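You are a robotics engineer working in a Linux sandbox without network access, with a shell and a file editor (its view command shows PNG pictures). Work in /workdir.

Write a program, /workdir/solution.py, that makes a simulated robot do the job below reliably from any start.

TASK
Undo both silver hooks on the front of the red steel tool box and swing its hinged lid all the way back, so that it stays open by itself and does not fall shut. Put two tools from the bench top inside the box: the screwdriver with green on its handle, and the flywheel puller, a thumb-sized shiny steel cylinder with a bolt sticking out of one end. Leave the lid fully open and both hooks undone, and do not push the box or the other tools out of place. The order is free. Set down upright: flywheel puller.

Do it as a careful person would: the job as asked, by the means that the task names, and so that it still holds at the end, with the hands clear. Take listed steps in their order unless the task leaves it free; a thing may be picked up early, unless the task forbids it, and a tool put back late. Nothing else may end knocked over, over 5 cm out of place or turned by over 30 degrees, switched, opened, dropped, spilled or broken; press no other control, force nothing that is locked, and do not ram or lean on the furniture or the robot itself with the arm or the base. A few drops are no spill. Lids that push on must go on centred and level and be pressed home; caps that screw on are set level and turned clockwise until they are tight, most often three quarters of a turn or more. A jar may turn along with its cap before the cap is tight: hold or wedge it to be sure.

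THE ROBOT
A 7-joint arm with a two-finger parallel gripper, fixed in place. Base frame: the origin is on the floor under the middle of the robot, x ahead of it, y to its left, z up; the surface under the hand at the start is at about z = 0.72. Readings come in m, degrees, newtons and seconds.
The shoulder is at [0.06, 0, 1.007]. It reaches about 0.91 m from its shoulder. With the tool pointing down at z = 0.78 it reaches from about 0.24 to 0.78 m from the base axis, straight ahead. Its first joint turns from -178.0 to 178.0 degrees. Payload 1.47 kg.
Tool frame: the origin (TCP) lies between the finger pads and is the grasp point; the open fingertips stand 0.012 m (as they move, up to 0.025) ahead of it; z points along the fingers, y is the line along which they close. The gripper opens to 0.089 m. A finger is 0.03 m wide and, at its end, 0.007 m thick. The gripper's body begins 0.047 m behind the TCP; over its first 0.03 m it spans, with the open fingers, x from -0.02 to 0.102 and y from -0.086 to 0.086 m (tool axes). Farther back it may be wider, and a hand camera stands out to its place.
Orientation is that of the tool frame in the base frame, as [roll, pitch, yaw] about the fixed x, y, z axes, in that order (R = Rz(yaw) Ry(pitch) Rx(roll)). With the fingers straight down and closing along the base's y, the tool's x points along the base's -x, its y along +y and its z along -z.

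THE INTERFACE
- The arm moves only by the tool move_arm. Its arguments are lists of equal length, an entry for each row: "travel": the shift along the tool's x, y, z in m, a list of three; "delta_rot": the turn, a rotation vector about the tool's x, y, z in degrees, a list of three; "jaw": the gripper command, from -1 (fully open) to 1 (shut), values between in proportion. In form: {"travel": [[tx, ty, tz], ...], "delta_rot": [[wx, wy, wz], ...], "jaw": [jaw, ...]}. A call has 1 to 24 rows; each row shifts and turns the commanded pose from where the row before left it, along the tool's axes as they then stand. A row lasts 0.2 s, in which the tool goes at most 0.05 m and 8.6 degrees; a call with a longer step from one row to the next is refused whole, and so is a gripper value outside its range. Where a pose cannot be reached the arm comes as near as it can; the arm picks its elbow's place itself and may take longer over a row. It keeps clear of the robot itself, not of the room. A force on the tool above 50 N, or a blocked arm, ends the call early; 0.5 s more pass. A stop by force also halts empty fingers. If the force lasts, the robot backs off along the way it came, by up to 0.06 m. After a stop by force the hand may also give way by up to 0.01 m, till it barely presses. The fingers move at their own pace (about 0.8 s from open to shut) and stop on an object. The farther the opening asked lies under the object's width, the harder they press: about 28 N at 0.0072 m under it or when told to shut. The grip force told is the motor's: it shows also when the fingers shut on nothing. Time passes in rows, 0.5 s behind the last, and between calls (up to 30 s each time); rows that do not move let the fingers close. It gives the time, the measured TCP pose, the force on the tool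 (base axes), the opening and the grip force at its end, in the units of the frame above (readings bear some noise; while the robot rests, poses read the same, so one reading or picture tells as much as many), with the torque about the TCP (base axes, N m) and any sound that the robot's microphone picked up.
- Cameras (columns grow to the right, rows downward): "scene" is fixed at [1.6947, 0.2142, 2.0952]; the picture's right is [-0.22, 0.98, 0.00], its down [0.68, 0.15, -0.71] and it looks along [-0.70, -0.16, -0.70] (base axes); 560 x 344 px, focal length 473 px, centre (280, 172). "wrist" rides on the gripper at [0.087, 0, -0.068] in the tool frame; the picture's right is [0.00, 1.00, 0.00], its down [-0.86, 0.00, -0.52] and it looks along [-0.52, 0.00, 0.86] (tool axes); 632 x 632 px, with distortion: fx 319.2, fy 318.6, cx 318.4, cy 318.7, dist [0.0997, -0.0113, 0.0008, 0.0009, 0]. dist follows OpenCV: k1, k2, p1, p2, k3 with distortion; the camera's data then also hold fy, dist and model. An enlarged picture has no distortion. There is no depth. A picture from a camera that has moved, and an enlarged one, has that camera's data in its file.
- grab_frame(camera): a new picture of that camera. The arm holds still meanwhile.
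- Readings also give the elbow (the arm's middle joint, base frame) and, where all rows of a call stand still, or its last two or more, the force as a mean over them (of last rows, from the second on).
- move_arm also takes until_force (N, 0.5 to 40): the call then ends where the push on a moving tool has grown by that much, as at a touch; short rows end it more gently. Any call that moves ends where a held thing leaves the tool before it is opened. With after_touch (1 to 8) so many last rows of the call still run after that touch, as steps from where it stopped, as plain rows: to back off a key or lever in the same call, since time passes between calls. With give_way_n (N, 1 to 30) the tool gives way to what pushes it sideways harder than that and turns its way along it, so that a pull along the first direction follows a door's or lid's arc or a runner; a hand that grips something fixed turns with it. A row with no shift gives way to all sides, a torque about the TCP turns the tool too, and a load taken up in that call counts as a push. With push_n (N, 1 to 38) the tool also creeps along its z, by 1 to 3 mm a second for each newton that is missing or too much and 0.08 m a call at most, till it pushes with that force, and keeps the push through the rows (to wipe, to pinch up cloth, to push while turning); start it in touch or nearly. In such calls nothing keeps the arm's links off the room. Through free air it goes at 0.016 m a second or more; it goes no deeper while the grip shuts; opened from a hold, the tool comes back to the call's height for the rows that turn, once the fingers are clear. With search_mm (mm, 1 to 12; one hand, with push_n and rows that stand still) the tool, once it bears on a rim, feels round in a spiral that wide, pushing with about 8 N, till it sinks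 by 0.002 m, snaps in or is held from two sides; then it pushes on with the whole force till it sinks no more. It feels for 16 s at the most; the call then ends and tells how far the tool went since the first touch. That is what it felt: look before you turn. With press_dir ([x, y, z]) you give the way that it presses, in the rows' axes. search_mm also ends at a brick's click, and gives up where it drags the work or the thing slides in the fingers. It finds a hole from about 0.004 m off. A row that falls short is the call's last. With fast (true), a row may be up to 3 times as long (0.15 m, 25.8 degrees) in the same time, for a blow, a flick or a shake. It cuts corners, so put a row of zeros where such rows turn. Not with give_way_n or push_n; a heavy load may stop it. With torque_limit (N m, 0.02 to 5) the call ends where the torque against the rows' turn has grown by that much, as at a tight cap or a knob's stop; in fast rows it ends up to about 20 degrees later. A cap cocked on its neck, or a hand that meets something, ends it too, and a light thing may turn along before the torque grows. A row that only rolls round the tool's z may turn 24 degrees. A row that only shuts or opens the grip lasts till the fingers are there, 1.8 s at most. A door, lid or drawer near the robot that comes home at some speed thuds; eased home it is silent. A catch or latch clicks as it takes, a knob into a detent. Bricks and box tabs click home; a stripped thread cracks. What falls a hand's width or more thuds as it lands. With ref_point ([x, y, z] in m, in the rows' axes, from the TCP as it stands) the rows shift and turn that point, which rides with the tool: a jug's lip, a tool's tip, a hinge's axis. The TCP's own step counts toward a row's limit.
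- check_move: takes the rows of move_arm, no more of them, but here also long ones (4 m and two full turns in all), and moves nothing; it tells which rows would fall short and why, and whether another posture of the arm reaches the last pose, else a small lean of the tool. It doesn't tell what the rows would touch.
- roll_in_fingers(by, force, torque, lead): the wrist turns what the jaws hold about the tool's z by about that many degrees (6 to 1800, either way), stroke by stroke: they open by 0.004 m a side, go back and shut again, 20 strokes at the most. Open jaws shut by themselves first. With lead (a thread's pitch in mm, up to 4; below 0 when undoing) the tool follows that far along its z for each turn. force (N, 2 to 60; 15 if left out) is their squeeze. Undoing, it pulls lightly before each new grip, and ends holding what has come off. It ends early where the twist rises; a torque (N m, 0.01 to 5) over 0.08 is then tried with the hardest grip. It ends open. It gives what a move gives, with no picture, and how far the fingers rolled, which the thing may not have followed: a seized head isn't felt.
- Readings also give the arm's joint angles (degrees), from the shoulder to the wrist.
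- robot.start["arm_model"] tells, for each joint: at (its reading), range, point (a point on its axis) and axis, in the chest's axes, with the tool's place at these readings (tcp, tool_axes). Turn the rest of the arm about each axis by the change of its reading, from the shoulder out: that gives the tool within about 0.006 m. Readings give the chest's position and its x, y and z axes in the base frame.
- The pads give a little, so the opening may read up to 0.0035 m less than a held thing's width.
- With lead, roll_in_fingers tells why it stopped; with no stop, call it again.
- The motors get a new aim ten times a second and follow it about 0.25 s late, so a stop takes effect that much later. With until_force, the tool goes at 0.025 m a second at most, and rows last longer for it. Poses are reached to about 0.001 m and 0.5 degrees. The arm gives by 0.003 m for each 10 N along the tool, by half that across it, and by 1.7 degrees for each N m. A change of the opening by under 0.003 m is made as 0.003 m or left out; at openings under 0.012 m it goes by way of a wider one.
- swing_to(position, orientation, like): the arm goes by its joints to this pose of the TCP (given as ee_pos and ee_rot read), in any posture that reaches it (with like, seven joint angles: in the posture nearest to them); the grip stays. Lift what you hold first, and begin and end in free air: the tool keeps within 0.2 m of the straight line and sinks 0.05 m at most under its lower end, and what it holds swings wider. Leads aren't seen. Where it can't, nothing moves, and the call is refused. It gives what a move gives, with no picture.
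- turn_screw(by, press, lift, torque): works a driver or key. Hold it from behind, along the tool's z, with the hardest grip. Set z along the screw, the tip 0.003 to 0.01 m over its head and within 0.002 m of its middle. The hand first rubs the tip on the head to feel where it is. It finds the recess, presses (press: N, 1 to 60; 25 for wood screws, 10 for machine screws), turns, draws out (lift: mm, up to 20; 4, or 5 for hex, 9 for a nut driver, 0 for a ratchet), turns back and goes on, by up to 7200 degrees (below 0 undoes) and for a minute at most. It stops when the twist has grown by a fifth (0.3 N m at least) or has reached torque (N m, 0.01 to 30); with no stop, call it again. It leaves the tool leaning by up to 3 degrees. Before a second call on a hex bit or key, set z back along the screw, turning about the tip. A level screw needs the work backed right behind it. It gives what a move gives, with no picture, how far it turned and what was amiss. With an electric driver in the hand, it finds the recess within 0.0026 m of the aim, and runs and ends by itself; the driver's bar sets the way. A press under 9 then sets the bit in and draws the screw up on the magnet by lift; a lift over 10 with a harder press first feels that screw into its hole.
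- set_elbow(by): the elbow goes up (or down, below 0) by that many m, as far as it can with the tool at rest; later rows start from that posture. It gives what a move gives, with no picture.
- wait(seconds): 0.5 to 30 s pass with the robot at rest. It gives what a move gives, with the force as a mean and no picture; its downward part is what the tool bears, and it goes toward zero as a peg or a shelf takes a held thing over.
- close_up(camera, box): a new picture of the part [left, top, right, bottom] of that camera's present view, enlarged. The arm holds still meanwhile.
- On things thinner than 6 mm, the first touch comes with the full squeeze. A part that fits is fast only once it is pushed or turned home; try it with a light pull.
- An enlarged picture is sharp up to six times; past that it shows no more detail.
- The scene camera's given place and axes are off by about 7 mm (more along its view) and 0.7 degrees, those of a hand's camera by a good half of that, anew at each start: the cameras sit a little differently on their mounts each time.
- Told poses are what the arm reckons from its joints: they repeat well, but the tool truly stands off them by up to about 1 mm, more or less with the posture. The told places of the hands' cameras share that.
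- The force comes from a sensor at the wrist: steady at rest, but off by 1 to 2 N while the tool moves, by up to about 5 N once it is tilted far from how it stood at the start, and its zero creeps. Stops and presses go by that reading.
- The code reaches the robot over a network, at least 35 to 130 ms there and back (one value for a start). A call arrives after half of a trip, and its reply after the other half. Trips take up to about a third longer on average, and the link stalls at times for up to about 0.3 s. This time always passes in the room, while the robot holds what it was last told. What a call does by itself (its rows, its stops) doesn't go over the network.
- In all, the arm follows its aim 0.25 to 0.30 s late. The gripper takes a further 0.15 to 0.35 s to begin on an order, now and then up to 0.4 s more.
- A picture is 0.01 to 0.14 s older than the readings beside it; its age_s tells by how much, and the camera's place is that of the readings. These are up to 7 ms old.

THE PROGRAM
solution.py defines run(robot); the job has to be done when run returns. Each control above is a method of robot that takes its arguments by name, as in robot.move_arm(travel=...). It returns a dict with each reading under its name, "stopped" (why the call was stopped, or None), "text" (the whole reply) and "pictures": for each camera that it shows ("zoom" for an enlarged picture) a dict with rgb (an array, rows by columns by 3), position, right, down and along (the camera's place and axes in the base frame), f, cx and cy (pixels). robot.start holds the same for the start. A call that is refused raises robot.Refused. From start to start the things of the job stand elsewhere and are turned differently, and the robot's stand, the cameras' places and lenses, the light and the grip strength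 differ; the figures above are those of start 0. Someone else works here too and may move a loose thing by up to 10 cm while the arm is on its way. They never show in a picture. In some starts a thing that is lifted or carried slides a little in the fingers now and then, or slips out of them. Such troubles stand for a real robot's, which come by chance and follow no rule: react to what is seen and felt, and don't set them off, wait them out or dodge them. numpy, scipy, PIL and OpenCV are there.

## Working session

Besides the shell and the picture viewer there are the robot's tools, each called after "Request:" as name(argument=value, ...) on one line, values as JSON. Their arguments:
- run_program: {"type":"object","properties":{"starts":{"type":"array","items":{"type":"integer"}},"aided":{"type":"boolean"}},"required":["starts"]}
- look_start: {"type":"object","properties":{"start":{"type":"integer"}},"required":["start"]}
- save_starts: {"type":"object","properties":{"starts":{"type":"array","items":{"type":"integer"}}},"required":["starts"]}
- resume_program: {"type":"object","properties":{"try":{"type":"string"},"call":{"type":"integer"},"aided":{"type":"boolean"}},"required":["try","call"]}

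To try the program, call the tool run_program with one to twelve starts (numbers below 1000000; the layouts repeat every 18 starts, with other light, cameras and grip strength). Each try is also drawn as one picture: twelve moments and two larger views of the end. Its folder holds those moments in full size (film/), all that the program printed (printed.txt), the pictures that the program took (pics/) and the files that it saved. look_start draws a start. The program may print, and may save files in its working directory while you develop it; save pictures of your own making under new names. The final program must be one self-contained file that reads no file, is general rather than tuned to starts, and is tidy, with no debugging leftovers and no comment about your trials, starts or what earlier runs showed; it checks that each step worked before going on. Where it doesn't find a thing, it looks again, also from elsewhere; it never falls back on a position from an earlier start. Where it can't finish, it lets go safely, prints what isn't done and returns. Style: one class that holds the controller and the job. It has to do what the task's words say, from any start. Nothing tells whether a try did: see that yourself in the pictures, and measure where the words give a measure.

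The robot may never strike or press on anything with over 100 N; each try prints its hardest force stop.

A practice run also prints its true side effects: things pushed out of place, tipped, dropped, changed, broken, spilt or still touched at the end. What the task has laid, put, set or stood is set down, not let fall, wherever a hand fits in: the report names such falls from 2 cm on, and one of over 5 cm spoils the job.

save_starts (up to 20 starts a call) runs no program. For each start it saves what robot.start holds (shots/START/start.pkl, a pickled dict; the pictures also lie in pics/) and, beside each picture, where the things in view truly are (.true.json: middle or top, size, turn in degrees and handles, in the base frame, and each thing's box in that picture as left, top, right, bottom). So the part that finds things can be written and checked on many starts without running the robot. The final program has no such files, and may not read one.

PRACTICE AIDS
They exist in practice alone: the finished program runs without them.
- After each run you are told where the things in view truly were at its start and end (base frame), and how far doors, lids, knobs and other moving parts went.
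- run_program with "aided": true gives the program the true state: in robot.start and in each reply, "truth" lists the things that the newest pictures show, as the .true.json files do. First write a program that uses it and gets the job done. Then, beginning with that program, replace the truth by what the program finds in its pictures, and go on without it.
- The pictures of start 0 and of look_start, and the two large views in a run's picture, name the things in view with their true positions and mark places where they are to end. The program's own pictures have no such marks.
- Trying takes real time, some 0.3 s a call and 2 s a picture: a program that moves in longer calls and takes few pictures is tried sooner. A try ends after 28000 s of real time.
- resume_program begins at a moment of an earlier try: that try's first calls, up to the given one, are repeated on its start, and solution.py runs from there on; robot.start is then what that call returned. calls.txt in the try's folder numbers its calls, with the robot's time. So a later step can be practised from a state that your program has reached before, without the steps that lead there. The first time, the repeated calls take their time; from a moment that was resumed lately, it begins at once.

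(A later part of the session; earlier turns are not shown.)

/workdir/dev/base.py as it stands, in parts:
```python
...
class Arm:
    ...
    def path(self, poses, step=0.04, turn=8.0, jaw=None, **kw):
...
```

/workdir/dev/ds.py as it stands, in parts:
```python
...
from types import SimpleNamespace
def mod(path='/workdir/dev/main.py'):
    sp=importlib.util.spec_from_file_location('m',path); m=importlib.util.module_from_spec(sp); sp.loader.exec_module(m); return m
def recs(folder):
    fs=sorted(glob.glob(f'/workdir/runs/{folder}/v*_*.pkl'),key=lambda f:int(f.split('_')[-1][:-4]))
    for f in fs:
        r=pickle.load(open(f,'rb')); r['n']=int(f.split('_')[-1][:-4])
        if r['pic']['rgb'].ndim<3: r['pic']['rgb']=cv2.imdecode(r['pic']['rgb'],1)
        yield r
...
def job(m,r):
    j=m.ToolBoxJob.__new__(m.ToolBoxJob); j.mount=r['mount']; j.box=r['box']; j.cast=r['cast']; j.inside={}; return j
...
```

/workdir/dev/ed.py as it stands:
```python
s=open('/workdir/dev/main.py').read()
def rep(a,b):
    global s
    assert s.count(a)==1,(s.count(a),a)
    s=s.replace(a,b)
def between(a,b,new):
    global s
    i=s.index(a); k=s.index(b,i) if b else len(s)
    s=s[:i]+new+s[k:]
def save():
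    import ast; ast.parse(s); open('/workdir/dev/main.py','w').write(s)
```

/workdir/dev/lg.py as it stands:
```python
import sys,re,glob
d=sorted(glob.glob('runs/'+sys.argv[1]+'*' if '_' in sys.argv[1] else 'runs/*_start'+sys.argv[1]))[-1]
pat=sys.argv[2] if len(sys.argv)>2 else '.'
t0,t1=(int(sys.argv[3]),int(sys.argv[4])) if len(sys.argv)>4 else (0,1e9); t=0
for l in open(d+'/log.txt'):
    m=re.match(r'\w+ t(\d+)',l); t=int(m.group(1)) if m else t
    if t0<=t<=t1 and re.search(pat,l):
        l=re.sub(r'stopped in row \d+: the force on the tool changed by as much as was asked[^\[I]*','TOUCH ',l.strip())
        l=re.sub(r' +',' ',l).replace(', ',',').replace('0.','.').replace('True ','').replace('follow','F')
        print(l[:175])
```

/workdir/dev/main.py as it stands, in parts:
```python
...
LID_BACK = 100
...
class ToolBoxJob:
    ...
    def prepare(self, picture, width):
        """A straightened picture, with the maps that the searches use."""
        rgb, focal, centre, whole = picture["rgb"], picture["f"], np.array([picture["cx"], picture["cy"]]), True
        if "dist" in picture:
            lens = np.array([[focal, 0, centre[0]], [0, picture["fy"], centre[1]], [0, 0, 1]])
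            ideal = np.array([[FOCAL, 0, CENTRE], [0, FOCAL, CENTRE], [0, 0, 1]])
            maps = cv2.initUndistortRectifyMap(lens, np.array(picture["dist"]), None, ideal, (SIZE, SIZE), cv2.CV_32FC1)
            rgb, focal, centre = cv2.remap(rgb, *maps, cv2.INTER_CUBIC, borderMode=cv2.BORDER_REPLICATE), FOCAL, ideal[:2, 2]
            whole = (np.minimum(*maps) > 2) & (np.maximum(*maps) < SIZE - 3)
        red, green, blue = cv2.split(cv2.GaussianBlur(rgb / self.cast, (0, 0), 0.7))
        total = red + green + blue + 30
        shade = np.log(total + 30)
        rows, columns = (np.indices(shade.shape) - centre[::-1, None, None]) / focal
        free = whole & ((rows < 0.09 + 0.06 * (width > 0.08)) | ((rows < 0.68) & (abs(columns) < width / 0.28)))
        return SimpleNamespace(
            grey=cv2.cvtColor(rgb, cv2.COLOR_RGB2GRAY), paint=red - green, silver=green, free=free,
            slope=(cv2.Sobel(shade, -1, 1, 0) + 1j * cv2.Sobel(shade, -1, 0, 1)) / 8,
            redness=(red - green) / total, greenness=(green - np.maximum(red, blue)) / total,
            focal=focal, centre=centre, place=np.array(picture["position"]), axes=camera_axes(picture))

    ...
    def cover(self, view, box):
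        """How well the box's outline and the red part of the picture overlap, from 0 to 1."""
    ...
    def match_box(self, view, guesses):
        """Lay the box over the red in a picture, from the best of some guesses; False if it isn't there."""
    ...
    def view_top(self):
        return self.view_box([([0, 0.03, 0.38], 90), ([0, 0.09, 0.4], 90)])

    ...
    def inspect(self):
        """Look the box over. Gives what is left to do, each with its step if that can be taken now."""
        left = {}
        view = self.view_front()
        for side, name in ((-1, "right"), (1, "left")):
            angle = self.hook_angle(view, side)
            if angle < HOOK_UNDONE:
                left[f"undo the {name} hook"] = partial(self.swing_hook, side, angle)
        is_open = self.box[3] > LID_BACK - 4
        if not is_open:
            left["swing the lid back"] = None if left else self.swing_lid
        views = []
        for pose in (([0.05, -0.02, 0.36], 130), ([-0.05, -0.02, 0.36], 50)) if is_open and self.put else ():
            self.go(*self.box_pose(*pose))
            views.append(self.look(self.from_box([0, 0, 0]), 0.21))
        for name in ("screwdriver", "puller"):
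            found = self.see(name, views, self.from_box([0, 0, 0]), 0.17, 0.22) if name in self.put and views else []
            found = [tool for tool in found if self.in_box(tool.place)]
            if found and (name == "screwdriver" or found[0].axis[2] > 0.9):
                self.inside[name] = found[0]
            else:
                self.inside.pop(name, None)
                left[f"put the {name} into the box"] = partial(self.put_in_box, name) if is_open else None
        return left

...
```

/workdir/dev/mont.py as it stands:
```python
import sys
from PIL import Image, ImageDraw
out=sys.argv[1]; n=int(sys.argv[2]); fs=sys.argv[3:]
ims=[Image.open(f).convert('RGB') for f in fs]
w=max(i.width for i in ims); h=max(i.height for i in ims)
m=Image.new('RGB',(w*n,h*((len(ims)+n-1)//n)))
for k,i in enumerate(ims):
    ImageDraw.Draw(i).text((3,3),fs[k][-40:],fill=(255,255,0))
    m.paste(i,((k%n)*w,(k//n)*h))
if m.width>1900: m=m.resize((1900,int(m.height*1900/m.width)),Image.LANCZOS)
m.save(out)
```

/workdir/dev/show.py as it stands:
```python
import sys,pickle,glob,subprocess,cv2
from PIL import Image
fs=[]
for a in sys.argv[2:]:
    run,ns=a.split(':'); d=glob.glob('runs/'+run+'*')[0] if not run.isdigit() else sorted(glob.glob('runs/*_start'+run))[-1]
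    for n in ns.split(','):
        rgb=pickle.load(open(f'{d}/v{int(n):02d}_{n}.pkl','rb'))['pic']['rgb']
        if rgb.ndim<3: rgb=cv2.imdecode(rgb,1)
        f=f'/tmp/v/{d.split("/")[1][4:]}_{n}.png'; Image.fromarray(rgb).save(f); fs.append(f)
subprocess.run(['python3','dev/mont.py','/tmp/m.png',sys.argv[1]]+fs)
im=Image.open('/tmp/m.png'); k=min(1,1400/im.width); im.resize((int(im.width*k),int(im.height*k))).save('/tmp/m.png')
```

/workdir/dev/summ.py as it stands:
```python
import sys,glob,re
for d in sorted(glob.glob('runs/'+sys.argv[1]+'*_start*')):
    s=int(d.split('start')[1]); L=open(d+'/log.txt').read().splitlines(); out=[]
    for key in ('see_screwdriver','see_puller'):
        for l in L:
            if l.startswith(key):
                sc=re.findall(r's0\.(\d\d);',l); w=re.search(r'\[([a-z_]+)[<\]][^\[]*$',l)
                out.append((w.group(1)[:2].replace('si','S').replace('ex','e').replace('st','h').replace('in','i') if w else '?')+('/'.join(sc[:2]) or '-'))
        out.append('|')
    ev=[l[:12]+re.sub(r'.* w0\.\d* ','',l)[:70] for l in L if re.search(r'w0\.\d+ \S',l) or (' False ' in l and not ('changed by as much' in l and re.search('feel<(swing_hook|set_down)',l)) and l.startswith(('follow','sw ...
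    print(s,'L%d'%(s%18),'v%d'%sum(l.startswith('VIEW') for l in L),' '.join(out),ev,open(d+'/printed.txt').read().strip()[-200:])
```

Request:
run_program(starts=[1000,1002,1003,606], aided=true)

```text
start 1000: the program ran to its end; ended at 365 s after 194 calls; force stops 0; side effects: none; picture: runs/014_start1000/film.png
truly, at the start (base frame, m): left tool box hook middle [0.667, 0.251, 0.833], turned to 0.0 degrees (shut 0.0, open 90.0); right tool box hook middle [0.433, 0.251, 0.833], turned to 0.0 degrees (shut 0.0, open 90.0); tool box lid middle [0.55, 0.162, 0.856], turned to -0.0 degrees (shut 0.0, open 100.0); flywheel puller middle [0.675, -0.205, 0.74], turned 180.0 degrees; flat screwdriver middle [0.472, -0.519, 0.731], turned 154.0 degrees; chain sprocket middle [0.767, -0.46, 1.05], turned 180.0 degrees; gearbox shaft middle [0.767, -0.46, 1.048], turned to -0.0 degrees (shut 0.0, open 360.0); long ring spanner middle [0.482, -0.127, 0.724], turned 66.0 degrees
truly, at the end (base frame, m): left tool box hook middle [0.698, 0.251, 0.788], turned to 90.0 degrees (shut 0.0, open 90.0); right tool box hook middle [0.401, 0.25, 0.788], turned to 90.0 degrees (shut 0.0, open 90.0); tool box lid middle [0.55, 0.036, 0.909], turned to 100.0 degrees (shut 0.0, open 100.0); flywheel puller middle [0.438, 0.16, 0.743], turned 0.0 degrees; steel tool box top [0.55, 0.16, 0.722], turned -180.0 degrees; flat screwdriver middle [0.617, 0.162, 0.734], turned 1.0 degrees; puller bolt middle [0.438, 0.16, 0.782], turned to 0.0 degrees (shut 0.0, open 1440.0); puller spindle middle [0.438, 0.16, 0.759], slid to 0.0 (shut 0.0, open 0.006); steel tool box middle [0.55, 0.16, 0.775], turned -180.0 degrees; pliers middle [0.432, -0.067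, 0.728], turned 70.0 degrees; small ring spanner middle [0.468, -0.099, 0.724], turned 67.0 degrees; long ring spanner middle [0.482, -0.127, 0.724], turned 66.0 degrees
truly, parts that move: left tool box hook turns from 0 (shut) to 90 (open) degrees: 0 at the start, 0 to 90 on the way, 90 at the end; right tool box hook turns from 0 (shut) to 90 (open) degrees: 0 at the start, 0 to 90 on the way, 90 at the end; tool box lid turns from 0 (shut) to 100 (open) degrees: -0 at the start, -0 to 100 on the way, 100 at the end; gearbox shaft turns from 0 (shut) to 360 (open) degrees: -0 at the start, -0 to -0 on the way, -0 at the end; puller bolt turns from 0 (shut) to 1440 (open) degrees: 0 at the start, 0 to 0 on the way, 0 at the end; puller spindle slides from 0 (shut) to 6 (open) mm: 0 at the start, 0 to 0 on the way, 0 at the end; breather hose tip turns from -70 (shut) to 70 (open) degrees: -0 at the start, -0 to -0 on the way, -0 at the end; breather hose root turns from -70 (shut) to 70 (open) degrees: 0 at the start, 0 to 0 on the way, 0 at the end
Trying to put the puller into the box: the puller can't be put in
Done.

start 1002: the program ran to its end; ended at 314 s after 176 calls; force stops 0; side effects: none; picture: runs/014_start1002/film.png
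truly, at the start (base frame, m): left tool box hook middle [0.717, 0.201, 0.833], turned to 0.0 degrees (shut 0.0, open 90.0); right tool box hook middle [0.483, 0.201, 0.833], turned to 0.0 degrees (shut 0.0, open 90.0); tool box lid middle [0.6, 0.112, 0.856], turned to -0.0 degrees (shut 0.0, open 100.0); flywheel puller middle [0.725, -0.255, 0.74], turned 180.0 degrees; flat screwdriver middle [0.385, -0.437, 0.731], turned -94.0 degrees; steel tool box middle [0.6, 0.11, 0.775], turned -180.0 degrees
truly, at the end (base frame, m): left tool box hook middle [0.749, 0.2, 0.788], turned to 90.0 degrees (shut 0.0, open 90.0); right tool box hook middle [0.451, 0.2, 0.788], turned to 90.0 degrees (shut 0.0, open 90.0); tool box lid middle [0.6, -0.014, 0.909], turned to 100.0 degrees (shut 0.0, open 100.0); flywheel puller middle [0.485, 0.109, 0.743], turned 0.0 degrees; steel tool box top [0.6, 0.11, 0.722], turned 180.0 degrees; flat screwdriver middle [0.619, 0.113, 0.731], turned 177.0 degrees; puller bolt middle [0.485, 0.109, 0.782], turned to 0.0 degrees (shut 0.0, open 1440.0); puller spindle middle [0.485, 0.109, 0.759], slid to 0.0 (shut 0.0, open 0.006); steel tool box middle [0.6, 0.11, 0.775], turned 180.0 degrees; pliers middle [0.482, -0.117, 0.728], turned 70.0 degrees; small ring spanner middle [0.518, -0.149, 0.724], turned 67.0 degrees; long ring spanner middle [0.532, -0.177, 0.724], turned 66.0 degrees
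truly, parts that move: left tool box hook turns from 0 (shut) to 90 (open) degrees: 0 at the start, 0 to 90 on the way, 90 at the end; right tool box hook turns from 0 (shut) to 90 (open) degrees: 0 at the start, 0 to 90 on the way, 90 at the end; tool box lid turns from 0 (shut) to 100 (open) degrees: -0 at the start, -0 to 100 on the way, 100 at the end; puller bolt turns from 0 (shut) to 1440 (open) degrees: 0 at the start, 0 to 0 on the way, 0 at the end; puller spindle slides from 0 (shut) to 6 (open) mm: 0 at the start, 0 to 0 on the way, 0 at the end; gearbox shaft turns from 0 (shut) to 360 (open) degrees: -0 at the start, -0 to -0 on the way, -0 at the end; breather hose tip turns from -70 (shut) to 70 (open) degrees: -0 at the start, -0 to -0 on the way, -0 at the end; breather hose root turns from -70 (shut) to 70 (open) degrees: 0 at the start, 0 to 0 on the way, 0 at the end
Done.

start 1003: the program ran to its end; ended at 263 s after 147 calls; force stops 0; side effects: none; picture: runs/014_start1003/film.png
truly, at the start (base frame, m): left tool box hook middle [0.667, 0.25, 0.833], turned to 0.0 degrees (shut 0.0, open 90.0); right tool box hook middle [0.433, 0.25, 0.833], turned to 0.0 degrees (shut 0.0, open 90.0); tool box lid middle [0.55, 0.162, 0.856], turned to -0.0 degrees (shut 0.0, open 100.0); flywheel puller middle [0.675, -0.205, 0.74], turned 180.0 degrees; flat screwdriver middle [0.479, -0.355, 0.731], turned 176.0 degrees; pliers middle [0.432, -0.067, 0.728], turned 70.0 degrees; small ring spanner middle [0.467, -0.099, 0.724], turned 67.0 degrees; long ring spanner middle [0.482, -0.127, 0.724], turned 66.0 degrees
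truly, at the end (base frame, m): left tool box hook middle [0.699, 0.25, 0.788], turned to 90.0 degrees (shut 0.0, open 90.0); right tool box hook middle [0.401, 0.25, 0.788], turned to 89.8 degrees (shut 0.0, open 90.0); tool box lid middle [0.55, 0.036, 0.909], turned to 100.0 degrees (shut 0.0, open 100.0); flywheel puller middle [0.435, 0.161, 0.743], turned 0.0 degrees; steel tool box top [0.55, 0.16, 0.722], turned -180.0 degrees; flat screwdriver middle [0.616, 0.16, 0.734], turned 0.0 degrees; puller bolt middle [0.435, 0.161, 0.782], turned to 0.0 degrees (shut 0.0, open 1440.0); puller spindle middle [0.435, 0.161, 0.759], slid to 0.0 (shut 0.0, open 0.006); steel tool box middle [0.55, 0.16, 0.775], turned -180.0 degrees
truly, parts that move: left tool box hook turns from 0 (shut) to 90 (open) degrees: 0 at the start, 0 to 90 on the way, 90 at the end; right tool box hook turns from 0 (shut) to 90 (open) degrees: 0 at the start, 0 to 90 on the way, 89.8 at the end; tool box lid turns from 0 (shut) to 100 (open) degrees: -0 at the start, -0 to 100 on the way, 100 at the end; puller bolt turns from 0 (shut) to 1440 (open) degrees: 0 at the start, 0 to 0 on the way, 0 at the end; puller spindle slides from 0 (shut) to 6 (open) mm: 0 at the start, 0 to 0 on the way, 0 at the end; breather hose tip turns from -70 (shut) to 70 (open) degrees: -0 at the start, -0 to -0 on the way, -0 at the end; stator lead arch turns from -70 (shut) to 70 (open) degrees: -0.5 at the start, -0.5 to -0.5 on the way, -0.5 at the end
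Done.

start 606: the program ran to its end; ended at 264 s after 151 calls; force stops 0; side effects: none; picture: runs/014_start606/film.png
truly, at the start (base frame, m): left tool box hook middle [0.717, 0.2, 0.833], turned to 0.0 degrees (shut 0.0, open 90.0); right tool box hook middle [0.483, 0.2, 0.833], turned to 0.0 degrees (shut 0.0, open 90.0); tool box lid middle [0.6, 0.112, 0.856], turned to -0.0 degrees (shut 0.0, open 100.0); flywheel puller middle [0.725, -0.255, 0.74], turned 180.0 degrees; flat screwdriver middle [0.385, -0.437, 0.731], turned -94.0 degrees
truly, at the end (base frame, m): left tool box hook middle [0.749, 0.2, 0.788], turned to 90.0 degrees (shut 0.0, open 90.0); right tool box hook middle [0.451, 0.2, 0.788], turned to 90.0 degrees (shut 0.0, open 90.0); tool box lid middle [0.6, -0.014, 0.909], turned to 100.0 degrees (shut 0.0, open 100.0); flywheel puller middle [0.485, 0.11, 0.743], turned 0.0 degrees; steel tool box top [0.6, 0.11, 0.722], turned 180.0 degrees; flat screwdriver middle [0.62, 0.11, 0.734], turned 179.0 degrees; puller bolt middle [0.485, 0.11, 0.782], turned to 0.0 degrees (shut 0.0, open 1440.0); puller spindle middle [0.485, 0.11, 0.759], slid to 0.0 (shut 0.0, open 0.006); steel tool box middle [0.6, 0.11, 0.775], turned 180.0 degrees; pliers middle [0.482, -0.117, 0.728], turned 70.0 degrees; small ring spanner middle [0.517, -0.149, 0.724], turned 67.0 degrees; long ring spanner middle [0.532, -0.177, 0.724], turned 66.0 degrees
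truly, parts that move: left tool box hook turns from 0 (shut) to 90 (open) degrees: 0 at the start, 0 to 90 on the way, 90 at the end; right tool box hook turns from 0 (shut) to 90 (open) degrees: 0 at the start, 0 to 90 on the way, 90 at the end; tool box lid turns from 0 (shut) to 100 (open) degrees: -0 at the start, -0 to 100 on the way, 100 at the end; puller bolt turns from 0 (shut) to 1440 (open) degrees: 0 at the start, 0 to 0 on the way, 0 at the end; puller spindle slides from 0 (shut) to 6 (open) mm: 0 at the start, 0 to 0 on the way, 0 at the end; gearbox shaft turns from 0 (shut) to 360 (open) degrees: -0 at the start, -0 to -0 on the way, -0 at the end
Done.
```

```bash
cd /workdir && python3 dev/summ.py 014; python3 dev/lg.py 014_start1000 'VIEW|see_|grip|False|INHAND' 170 300 | cut -c1-170
```

```text
1000 L10 v39 S- S83 e93 h98 h94 i97 i97 i98 | S44/15 e50/16 h53/08 h52/07 e50/15 h53/08 h51/04 i51/14 | [] Trying to put the puller into the box: the puller can't be put in
Done.
1002 L12 v37 S- S91 e89 h94 h- e91 e94 h95 h58 i97 i97 | S30/15 e47/14 h50/10 h48/10 i47/16 | [] Done.
1003 L13 v29 S75 e89 h97 h96 i93 i92 | S37/16 e49/15 h49/07 h47/05 i41/18 | [] Done.
606 L12 v31 S- S92 e95 h95 h66 i96 i97 | S35/13 e49/15 h52/08 h53 i48/16 | [] Done.
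grip t170 .0356 p[.577 .162 .752] h0 q[61,45,-49,109,46,48,-12] f[.0,-.3,-.3] w.0356 INHAND [4. . 18.] yaw 1.0 tilt 0 [set_down<put_in_box<do_job]
grip t176 .0883 p[.575 .161 1.08 ] h0 q[70,25,-68,82,23,88,2] f[.1,-.1,-.1] w.0883 [rise<travel<withdraw<put_in_box<do_job]
VIEW 19 ('flyw',[.675,-.205,.74],18.0,0) ('flat',[.617,.162,.734],1.0,0)
VIEW 20 ('flyw',[.675,-.205,.74],18.0,0) ('flat',[.617,.162,.734],1.0,0)
VIEW 21 ('flyw',[.675,-.205,.74],18.0,0) ('flat',[.617,.162,.734],1.0,0)
see_screwdriver [.5772 .1624 .731 ] ax[1. .01 . ] s.97; [inspect<do_job]
VIEW 22 ('flyw',[.675,-.205,.74],18.0,0) ('flat',[.617,.162,.734],1.0,0)
VIEW 23 ('flyw',[.675,-.205,.74],18.0,0) ('flat',[.617,.162,.734],1.0,0)
see_puller [ .6737 -.2031 .748 ] ax[. . 1.] s.44; [ .7169 -.1392 .7335] ax[-1. -.09 . ] s.15; [sightings<find<pick<put_in_box]
VIEW 24 ('flyw',[.675,-.205,.74],18.0,0) ('flat',[.617,.162,.734],1.0,0)
VIEW 25 ('flyw',[.675,-.205,.74],18.0,0) ('flat',[.617,.162,.734],1.0,0)
see_puller [ .674 -.2031 .748 ] ax[. . 1.] s.50; [ .7178 -.1419 .7335] ax[-1. -.07 . ] s.16; [examine<find<pick<put_in_box]
VIEW 26 ('flyw',[.675,-.205,.74],18.0,0) ('flat',[.617,.162,.734],1.0,0)
see_puller [ .6737 -.2028 .748 ] ax[ . -. 1.] s.53; [ .6581 -.1785 .7335] ax[ .24 -.97 . ] s.08; [still_there<take<pick<put_in_box<do_job]
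F t227 p[ .674 -.203 .758] h-180 q[-8,50,-14,80,14,52,154] f[.0,-.4,-.1] w.0484 INHAND [-1. -2. 18.] yaw 18.0 tilt 0 [feel<reach_round<take<pick<put_in_box<do_job]
VIEW 27 ('flyw',[.675,-.205,.74],18.0,0) ('flat',[.617,.162,.734],1.0,0)
see_puller [ .6728 -.2025 .748 ] ax[. . 1.] s.52; [ .6815 -.2277 .7335] ax[ .61 -.79 . ] s.07; [still_there<take<pick<put_in_box<do_job]
grip t230 .0267 p[ .674 -.203 .758] h-180 q[-8,50,-14,79,14,53,154] f[-.2,-1.4,.2] w.0267 INHAND [-1. -1. 17.] yaw -18.0 tilt 0 [close_on<take<pick<put_in_box<do_job]
F t232 p[ .674 -.202 .833] h-180 q[-7,44,-16,78,12,61,155] f[.0,-.8,-1.6] w.0267 INHAND [-1. -1. 17.] yaw -18.0 tilt 1 [take<pick<put_in_box<do_job]
F t234 p[ .642 -.191 1.081] h-180 q[-8,34,-19,53,10,95,157] f[-.1,-.8,-1.6] w.0267 INHAND [-2. -1. 18.] yaw -18.0 tilt 1 [rise<travel<put_in_box<do_job]
swing t239 p[.548 .192 1.1 ] h90 q[15,10,8,83,-1,87,-68] f[-.2,-.6,-1.9] w.0267 INHAND [-2. -. 17.] yaw 9.0 tilt 1 [shift_to<travel<put_in_box<do_job]
F t240 p[.55 .191 1.099] h90 q[15,10,8,82,-1,87,-68] f[-.2,-.9,-1.8] w.0267 INHAND [-3. . 17.] yaw 9.0 tilt 1 [go<view_box<view_top<put_in_box<do_job]
VIEW 28 ('flyw',[.55,.189,1.082],9.0,1) ('flat',[.617,.162,.734],1.0,0)
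swing t248 p[ .642 -.193 1.08 ] h-179 q[-4,34,-26,53,15,95,154] f[.0,-.6,-2.2] w.0267 INHAND [-1. -1. 17.] yaw -179.0 tilt 0 [shift_to<travel<withdraw<do_job]
F t254 p[ .674 -.203 .955] h-180 q[-3,40,-26,66,16,78,153] f[-.2,-.8,-2.0] w.0267 INHAND [-1. -1. 17.] yaw -18.0 tilt 0 [creep<travel<withdraw<do_job]
F t260 p[ .673 -.204 .818] h-180 q[-3,46,-22,79,18,59,152] f[-.3,.0,-1.9] w.0267 INHAND [-1. -1. 17.] yaw -18.0 tilt 0 [creep<travel<withdraw<do_job]
F t263 False p[ .674 -.204 .758] h-180 q[-4,51,-20,79,20,53,150] f[-.4,-.8,-.1] w.0267 TOUCH INHAND [-1. -2. 17.] yaw -18.0 tilt 0 [feel<set_down<withdraw<do_job]
grip t265 .0392 p[ .674 -.204 .758] h-180 q[-4,51,-20,79,20,53,150] f[-.4,-.6,.1] w.0392 INHAND [-1. -2. 18.] yaw -18.0 tilt 0 [set_down<withdraw<do_job]
grip t270 .0888 p[ .64 -.193 1.08 ] h-180 q[-4,33,-26,55,14,94,155] f[-.1,-.4,-.4] w.0888 [rise<travel<withdraw<do_job]
VIEW 29 ('flyw',[.675,-.205,.74],-18.0,0) ('flat',[.617,.162,.734],1.0,0)
VIEW 30 ('flyw',[.675,-.205,.74],-18.0,0) ('flat',[.617,.162,.734],1.0,0)
VIEW 31 ('flyw',[.675,-.205,.74],-18.0,0) ('flat',[.617,.162,.734],1.0,0)
see_screwdriver [.577 .1616 .731 ] ax[1. .01 . ] s.97; [inspect<do_job]
VIEW 32 ('flyw',[.675,-.205,.74],-18.0,0) ('flat',[.617,.162,.734],1.0,0)
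VIEW 33 ('flyw',[.675,-.205,.74],-18.0,0) ('flat',[.617,.162,.734],1.0,0)
see_puller [ .6737 -.2031 .748 ] ax[. . 1.] s.50; [ .7169 -.1425 .7335] ax[-1. -.07 . ] s.15; [examine<find<pick<put_in_box]
```

```bash
cd /workdir && for s in 1000 1002 1003 606; do grep -h '^fit_box' runs/014_start$s/log.txt | sed 's/\] \[.*//; s/fit_box \[//' | awk '{printf "%.1f,%.1f,%.1f,%.1f  ",$1*1000,$2*1000,$3,$4}'; echo; done; python3 dev/show.py 2 014_start1000:28,20; python3 dev/lg.py 014_start1002 'VIEW|grip|False' 120 175 | cut -c1-150
```

```text
549.1,159.1,0.1,0.0  549.3,161.4,0.1,0.0  549.1,160.9,0.2,0.0  549.2,161.3,0.2,0.0  548.9,161.0,0.3,0.0  548.8,161.1,0.2,100.9  548.7,161.5,0.1,100.3  548.8,161.3,0.3,97.8  548.7,160.6,0.1,87.2  548.8,161.1,0.3,97.6  548.7,161.2,0.2,100.3  549.0,161.3,0.2,100.8  
602.3,114.1,0.7,0.0  600.3,110.4,0.2,0.0  600.3,110.0,0.3,0.0  600.5,109.9,0.3,0.0  600.3,110.0,0.2,0.0  600.0,109.8,0.3,100.9  599.9,110.1,0.1,100.1  600.2,110.1,0.2,99.3  599.5,110.1,0.1,100.4  600.2,109.8,0.3,99.4  
545.7,153.9,0.3,0.0  549.3,159.6,-0.1,0.0  549.1,159.4,0.1,0.0  549.1,159.3,0.1,0.0  548.8,159.3,0.0,0.0  549.2,159.5,-0.0,99.4  549.0,159.6,-0.1,100.7  549.1,159.3,0.0,101.1  549.1,159.5,-0.1,101.0  549.1,159.5,0.0,99.1  
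590.5,109.7,0.3,0.0  601.4,109.2,-0.0,0.0  601.4,108.9,-0.0,0.0  601.2,109.0,0.0,0.0  601.3,108.8,0.0,0.0  601.4,108.6,0.0,101.3  601.2,108.9,-0.1,100.0  601.2,109.0,0.1,101.2  601.2,109.1,-0.1,100.6  601.4,108.7,0.0,101.1  
VIEW 16 ('flyw',[.725,-.255,.74],18.0,0) ('flat',[.385,-.437,.731],-94.0,0)
VIEW 17 ('flyw',[.725,-.255,.74],18.0,0) ('flat',[.452,-.475,.728],-99.0,101)
grip t134 .0889 p[ .392 -.396 1.08 ] h86 q[-54,8,4,89,-1,83,-135] f[-.4,-.1,.2] w.0889 [rise<travel<examine<find<pick]
VIEW 18 ('flyw',[.725,-.255,.74],18.0,0) ('flat',[.452,-.475,.728],-99.0,101)
VIEW 19 ('flyw',[.725,-.255,.74],18.0,0) ('flat',[.452,-.475,.728],-99.0,101)
VIEW 20 ('flyw',[.725,-.255,.74],18.0,0) ('flat',[.452,-.475,.728],-99.0,101)
VIEW 21 ('flyw',[.725,-.255,.74],18.0,0) ('flat',[.452,-.475,.728],-99.0,101)
VIEW 22 ('flyw',[.725,-.255,.74],18.0,0) ('flat',[.452,-.475,.728],-99.0,101)
VIEW 23 ('flyw',[.725,-.255,.74],18.0,0) ('flat',[.452,-.475,.728],-99.0,101)
grip t174 .0205 p[ .461 -.437 .749] h83 q[-48,40,0,97,-1,43,-130] f[-.2,.3,.3] w.0205 INHAND [-39. -5. 21.] yaw -101.0 tilt 101 [close_on<take<pick<pu
```

View /tmp/m.png

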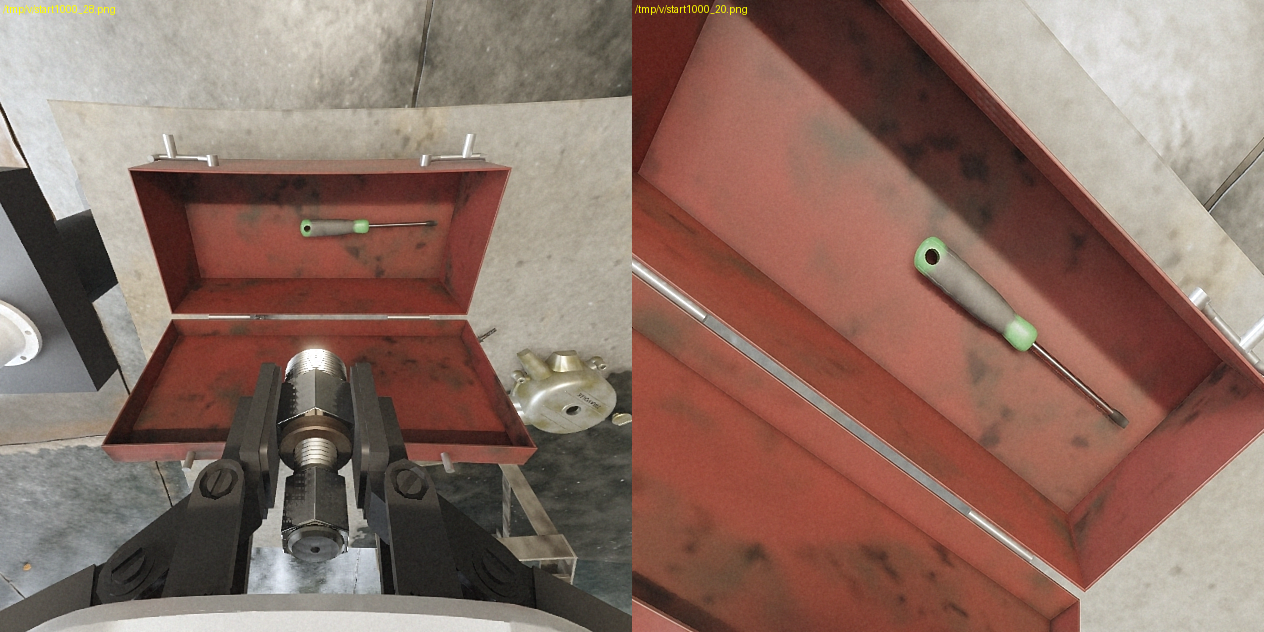

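```bash
cd /workdir && cat > dev/q1.py <<'EOF'
import sys; sys.path.insert(0,'/workdir/dev')
from ds import *
m=mod(); tiles=[]
for f,ns in (('014_start1000',(28,19)),('014_start1002',(17,23,24,6))):
  for r in recs(f):
    if r['n'] in ns:
        j=job(m,r); v=j.prepare(r['pic'],r['width']); w=r['width']
        rows,cols=(np.indices((632,632))-v.centre[::-1,None,None])/v.focal
        gap=w/0.28
        free=(rows<0.09+0.06*(w>.08))|((rows<0.68)&((abs(cols)<gap)|(abs(cols)>gap+0.12+np.maximum(rows-.1,0)*(.7+w*5))))
        im=np.dstack([v.grey]*3); im[~free,0]=np.clip(im[~free,0].astype(int)+70,0,255)
        cv2.putText(im,'%.3f'%w,(10,30),0,1,(255,255,0),2); tiles.append(cv2.resize(im,(440,440)))
cv2.imwrite('/tmp/m.png',np.vstack([np.hstack(tiles[i:i+3]) for i in range(0,6,3)])[...,::-1])
EOF
python3 dev/q1.py
```

```text
(no output)
```

View /tmp/m.png

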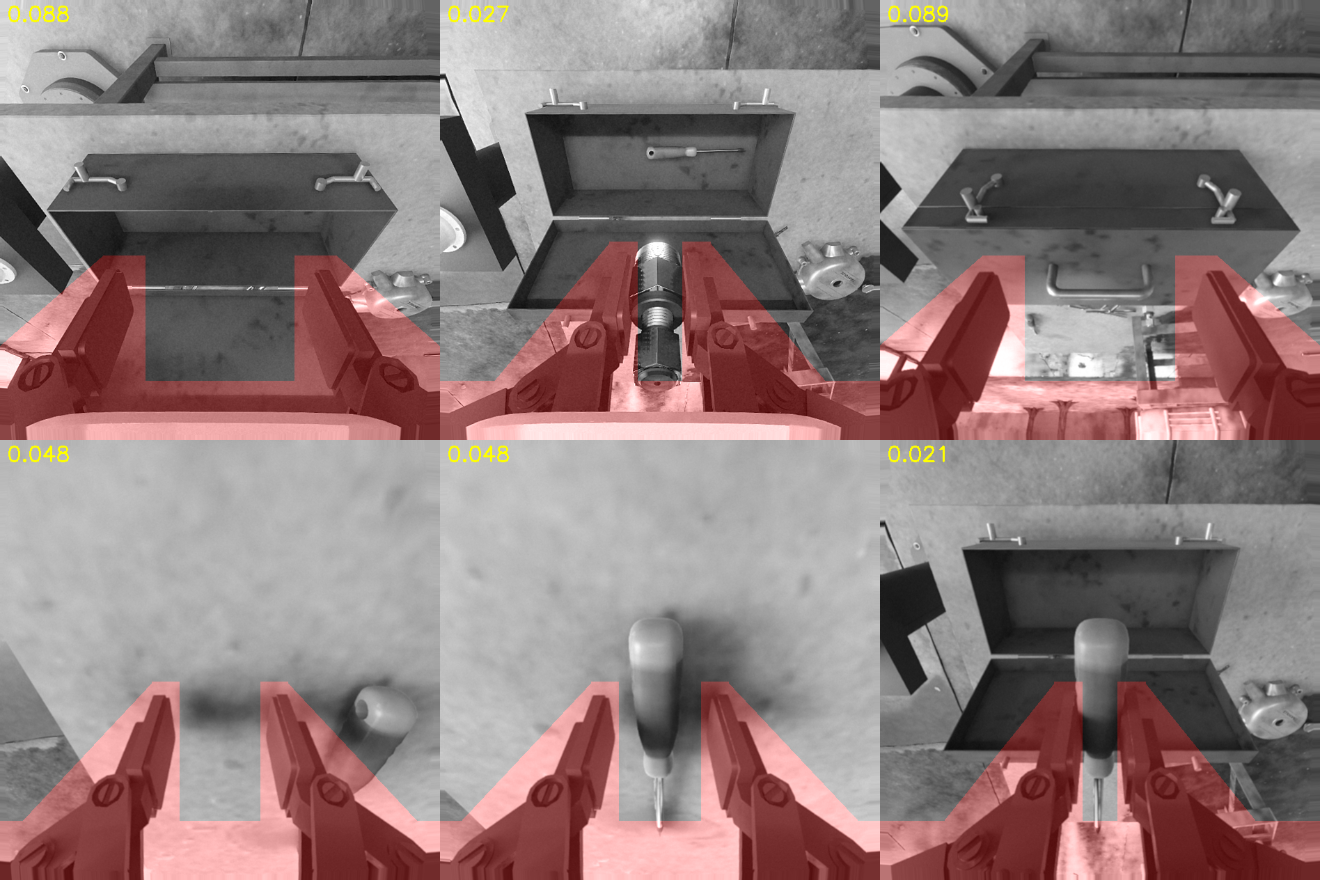

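```bash
cd /workdir && python3 - <<'EOF'
exec(open('/workdir/dev/ed.py').read())
rep('''        free = whole & ((rows < 0.09 + 0.06 * (width > 0.08)) | ((rows < 0.68) & (abs(columns) < width / 0.28)))
''','''        aside = abs(columns) - width / 0.28
        fingers = (rows > 0.09 + 0.06 * (width > 0.08)) & (aside > 0) & (aside < 0.15 + (rows - 0.1) * (0.7 + 5 * width))
''')
rep("silver=green, free=free,","silver=green,\n            free=whole & ~fingers & (rows < 0.68),")
rep('''        is_open = self.box[3] > LID_BACK - 4
''','''        if self.box[3]:
            self.view_top()
        is_open = self.box[3] > LID_BACK - 4
''')
save()
EOF
cat > dev/q2.py <<'EOF'
import sys; sys.path.insert(0,'/workdir/dev')
from ds import *
m=mod()
for f in sys.argv[1:]:
  out=[]
  for r in recs(f):
    if 'view_box' in r['who']:
        j=job(m,r); v=j.prepare(r['pic'],r['width'])
        ok=j.match_box(v,[np.append(j.box[:3],l) for l in (0,100)])
        out.append('%s%.1f,%.1f,%.1f,%.1f(%.2f)'%(r['who'].split('view_')[2][0],*j.box*[1e3,1e3,1,1],j.cover(v,j.box)))
  print(*out)
EOF
python3 dev/q2.py 014_start1000 014_start1002 014_start1003 014_start606
```

```text
f549.1,160.9,0.2,0.0(0.92) f549.1,161.3,0.2,0.0(0.91) f548.8,161.0,0.3,0.0(0.92) f548.8,161.1,0.2,100.9(0.95) t548.9,161.5,0.1,100.0(0.83) f548.8,161.3,0.3,100.8(0.95) t548.8,160.9,0.1,99.9(0.86) f548.8,161.1,0.3,100.8(0.95) t548.8,161.1,0.2,100.0(0.86) f549.0,161.3,0.2,100.8(0.94)
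f600.2,110.0,0.3,0.0(0.90) f600.4,109.9,0.3,0.0(0.90) f600.2,110.0,0.2,0.0(0.90) f600.0,109.8,0.3,100.9(0.95) t599.9,110.0,0.1,99.8(0.80) f600.2,110.1,0.3,100.9(0.94) t599.7,110.0,0.1,99.9(0.84) f600.2,109.8,0.3,101.0(0.94)
f548.9,159.4,0.1,0.0(0.90) f548.9,159.3,0.1,0.0(0.90) f548.7,159.3,0.1,0.0(0.90) f549.1,159.5,-0.0,101.3(0.94) t549.1,159.5,-0.1,99.8(0.80) f549.0,159.3,0.0,101.1(0.94) t549.2,159.4,-0.1,99.8(0.83) f549.1,159.5,0.0,101.2(0.94)
f601.3,108.9,-0.0,0.0(0.89) f601.1,109.0,0.0,0.0(0.90) f601.2,108.8,0.0,0.0(0.91) f601.5,108.6,0.0,101.3(0.95) t601.4,108.9,-0.1,99.8(0.80) f601.3,109.0,0.0,101.2(0.94) t601.4,109.1,-0.1,100.0(0.83) f601.5,108.7,0.0,101.1(0.93)
```

```bash
cd /workdir && python3 - <<'EOF'
exec(open('/workdir/dev/ed.py').read())
rep('''        if self.box[3]:
            self.view_top()
''','')
save()
EOF
cat dev/main.py dev/dbg.py > solution.py; rm -rf runs/00[2-8]*
```

```text
(no output)
```

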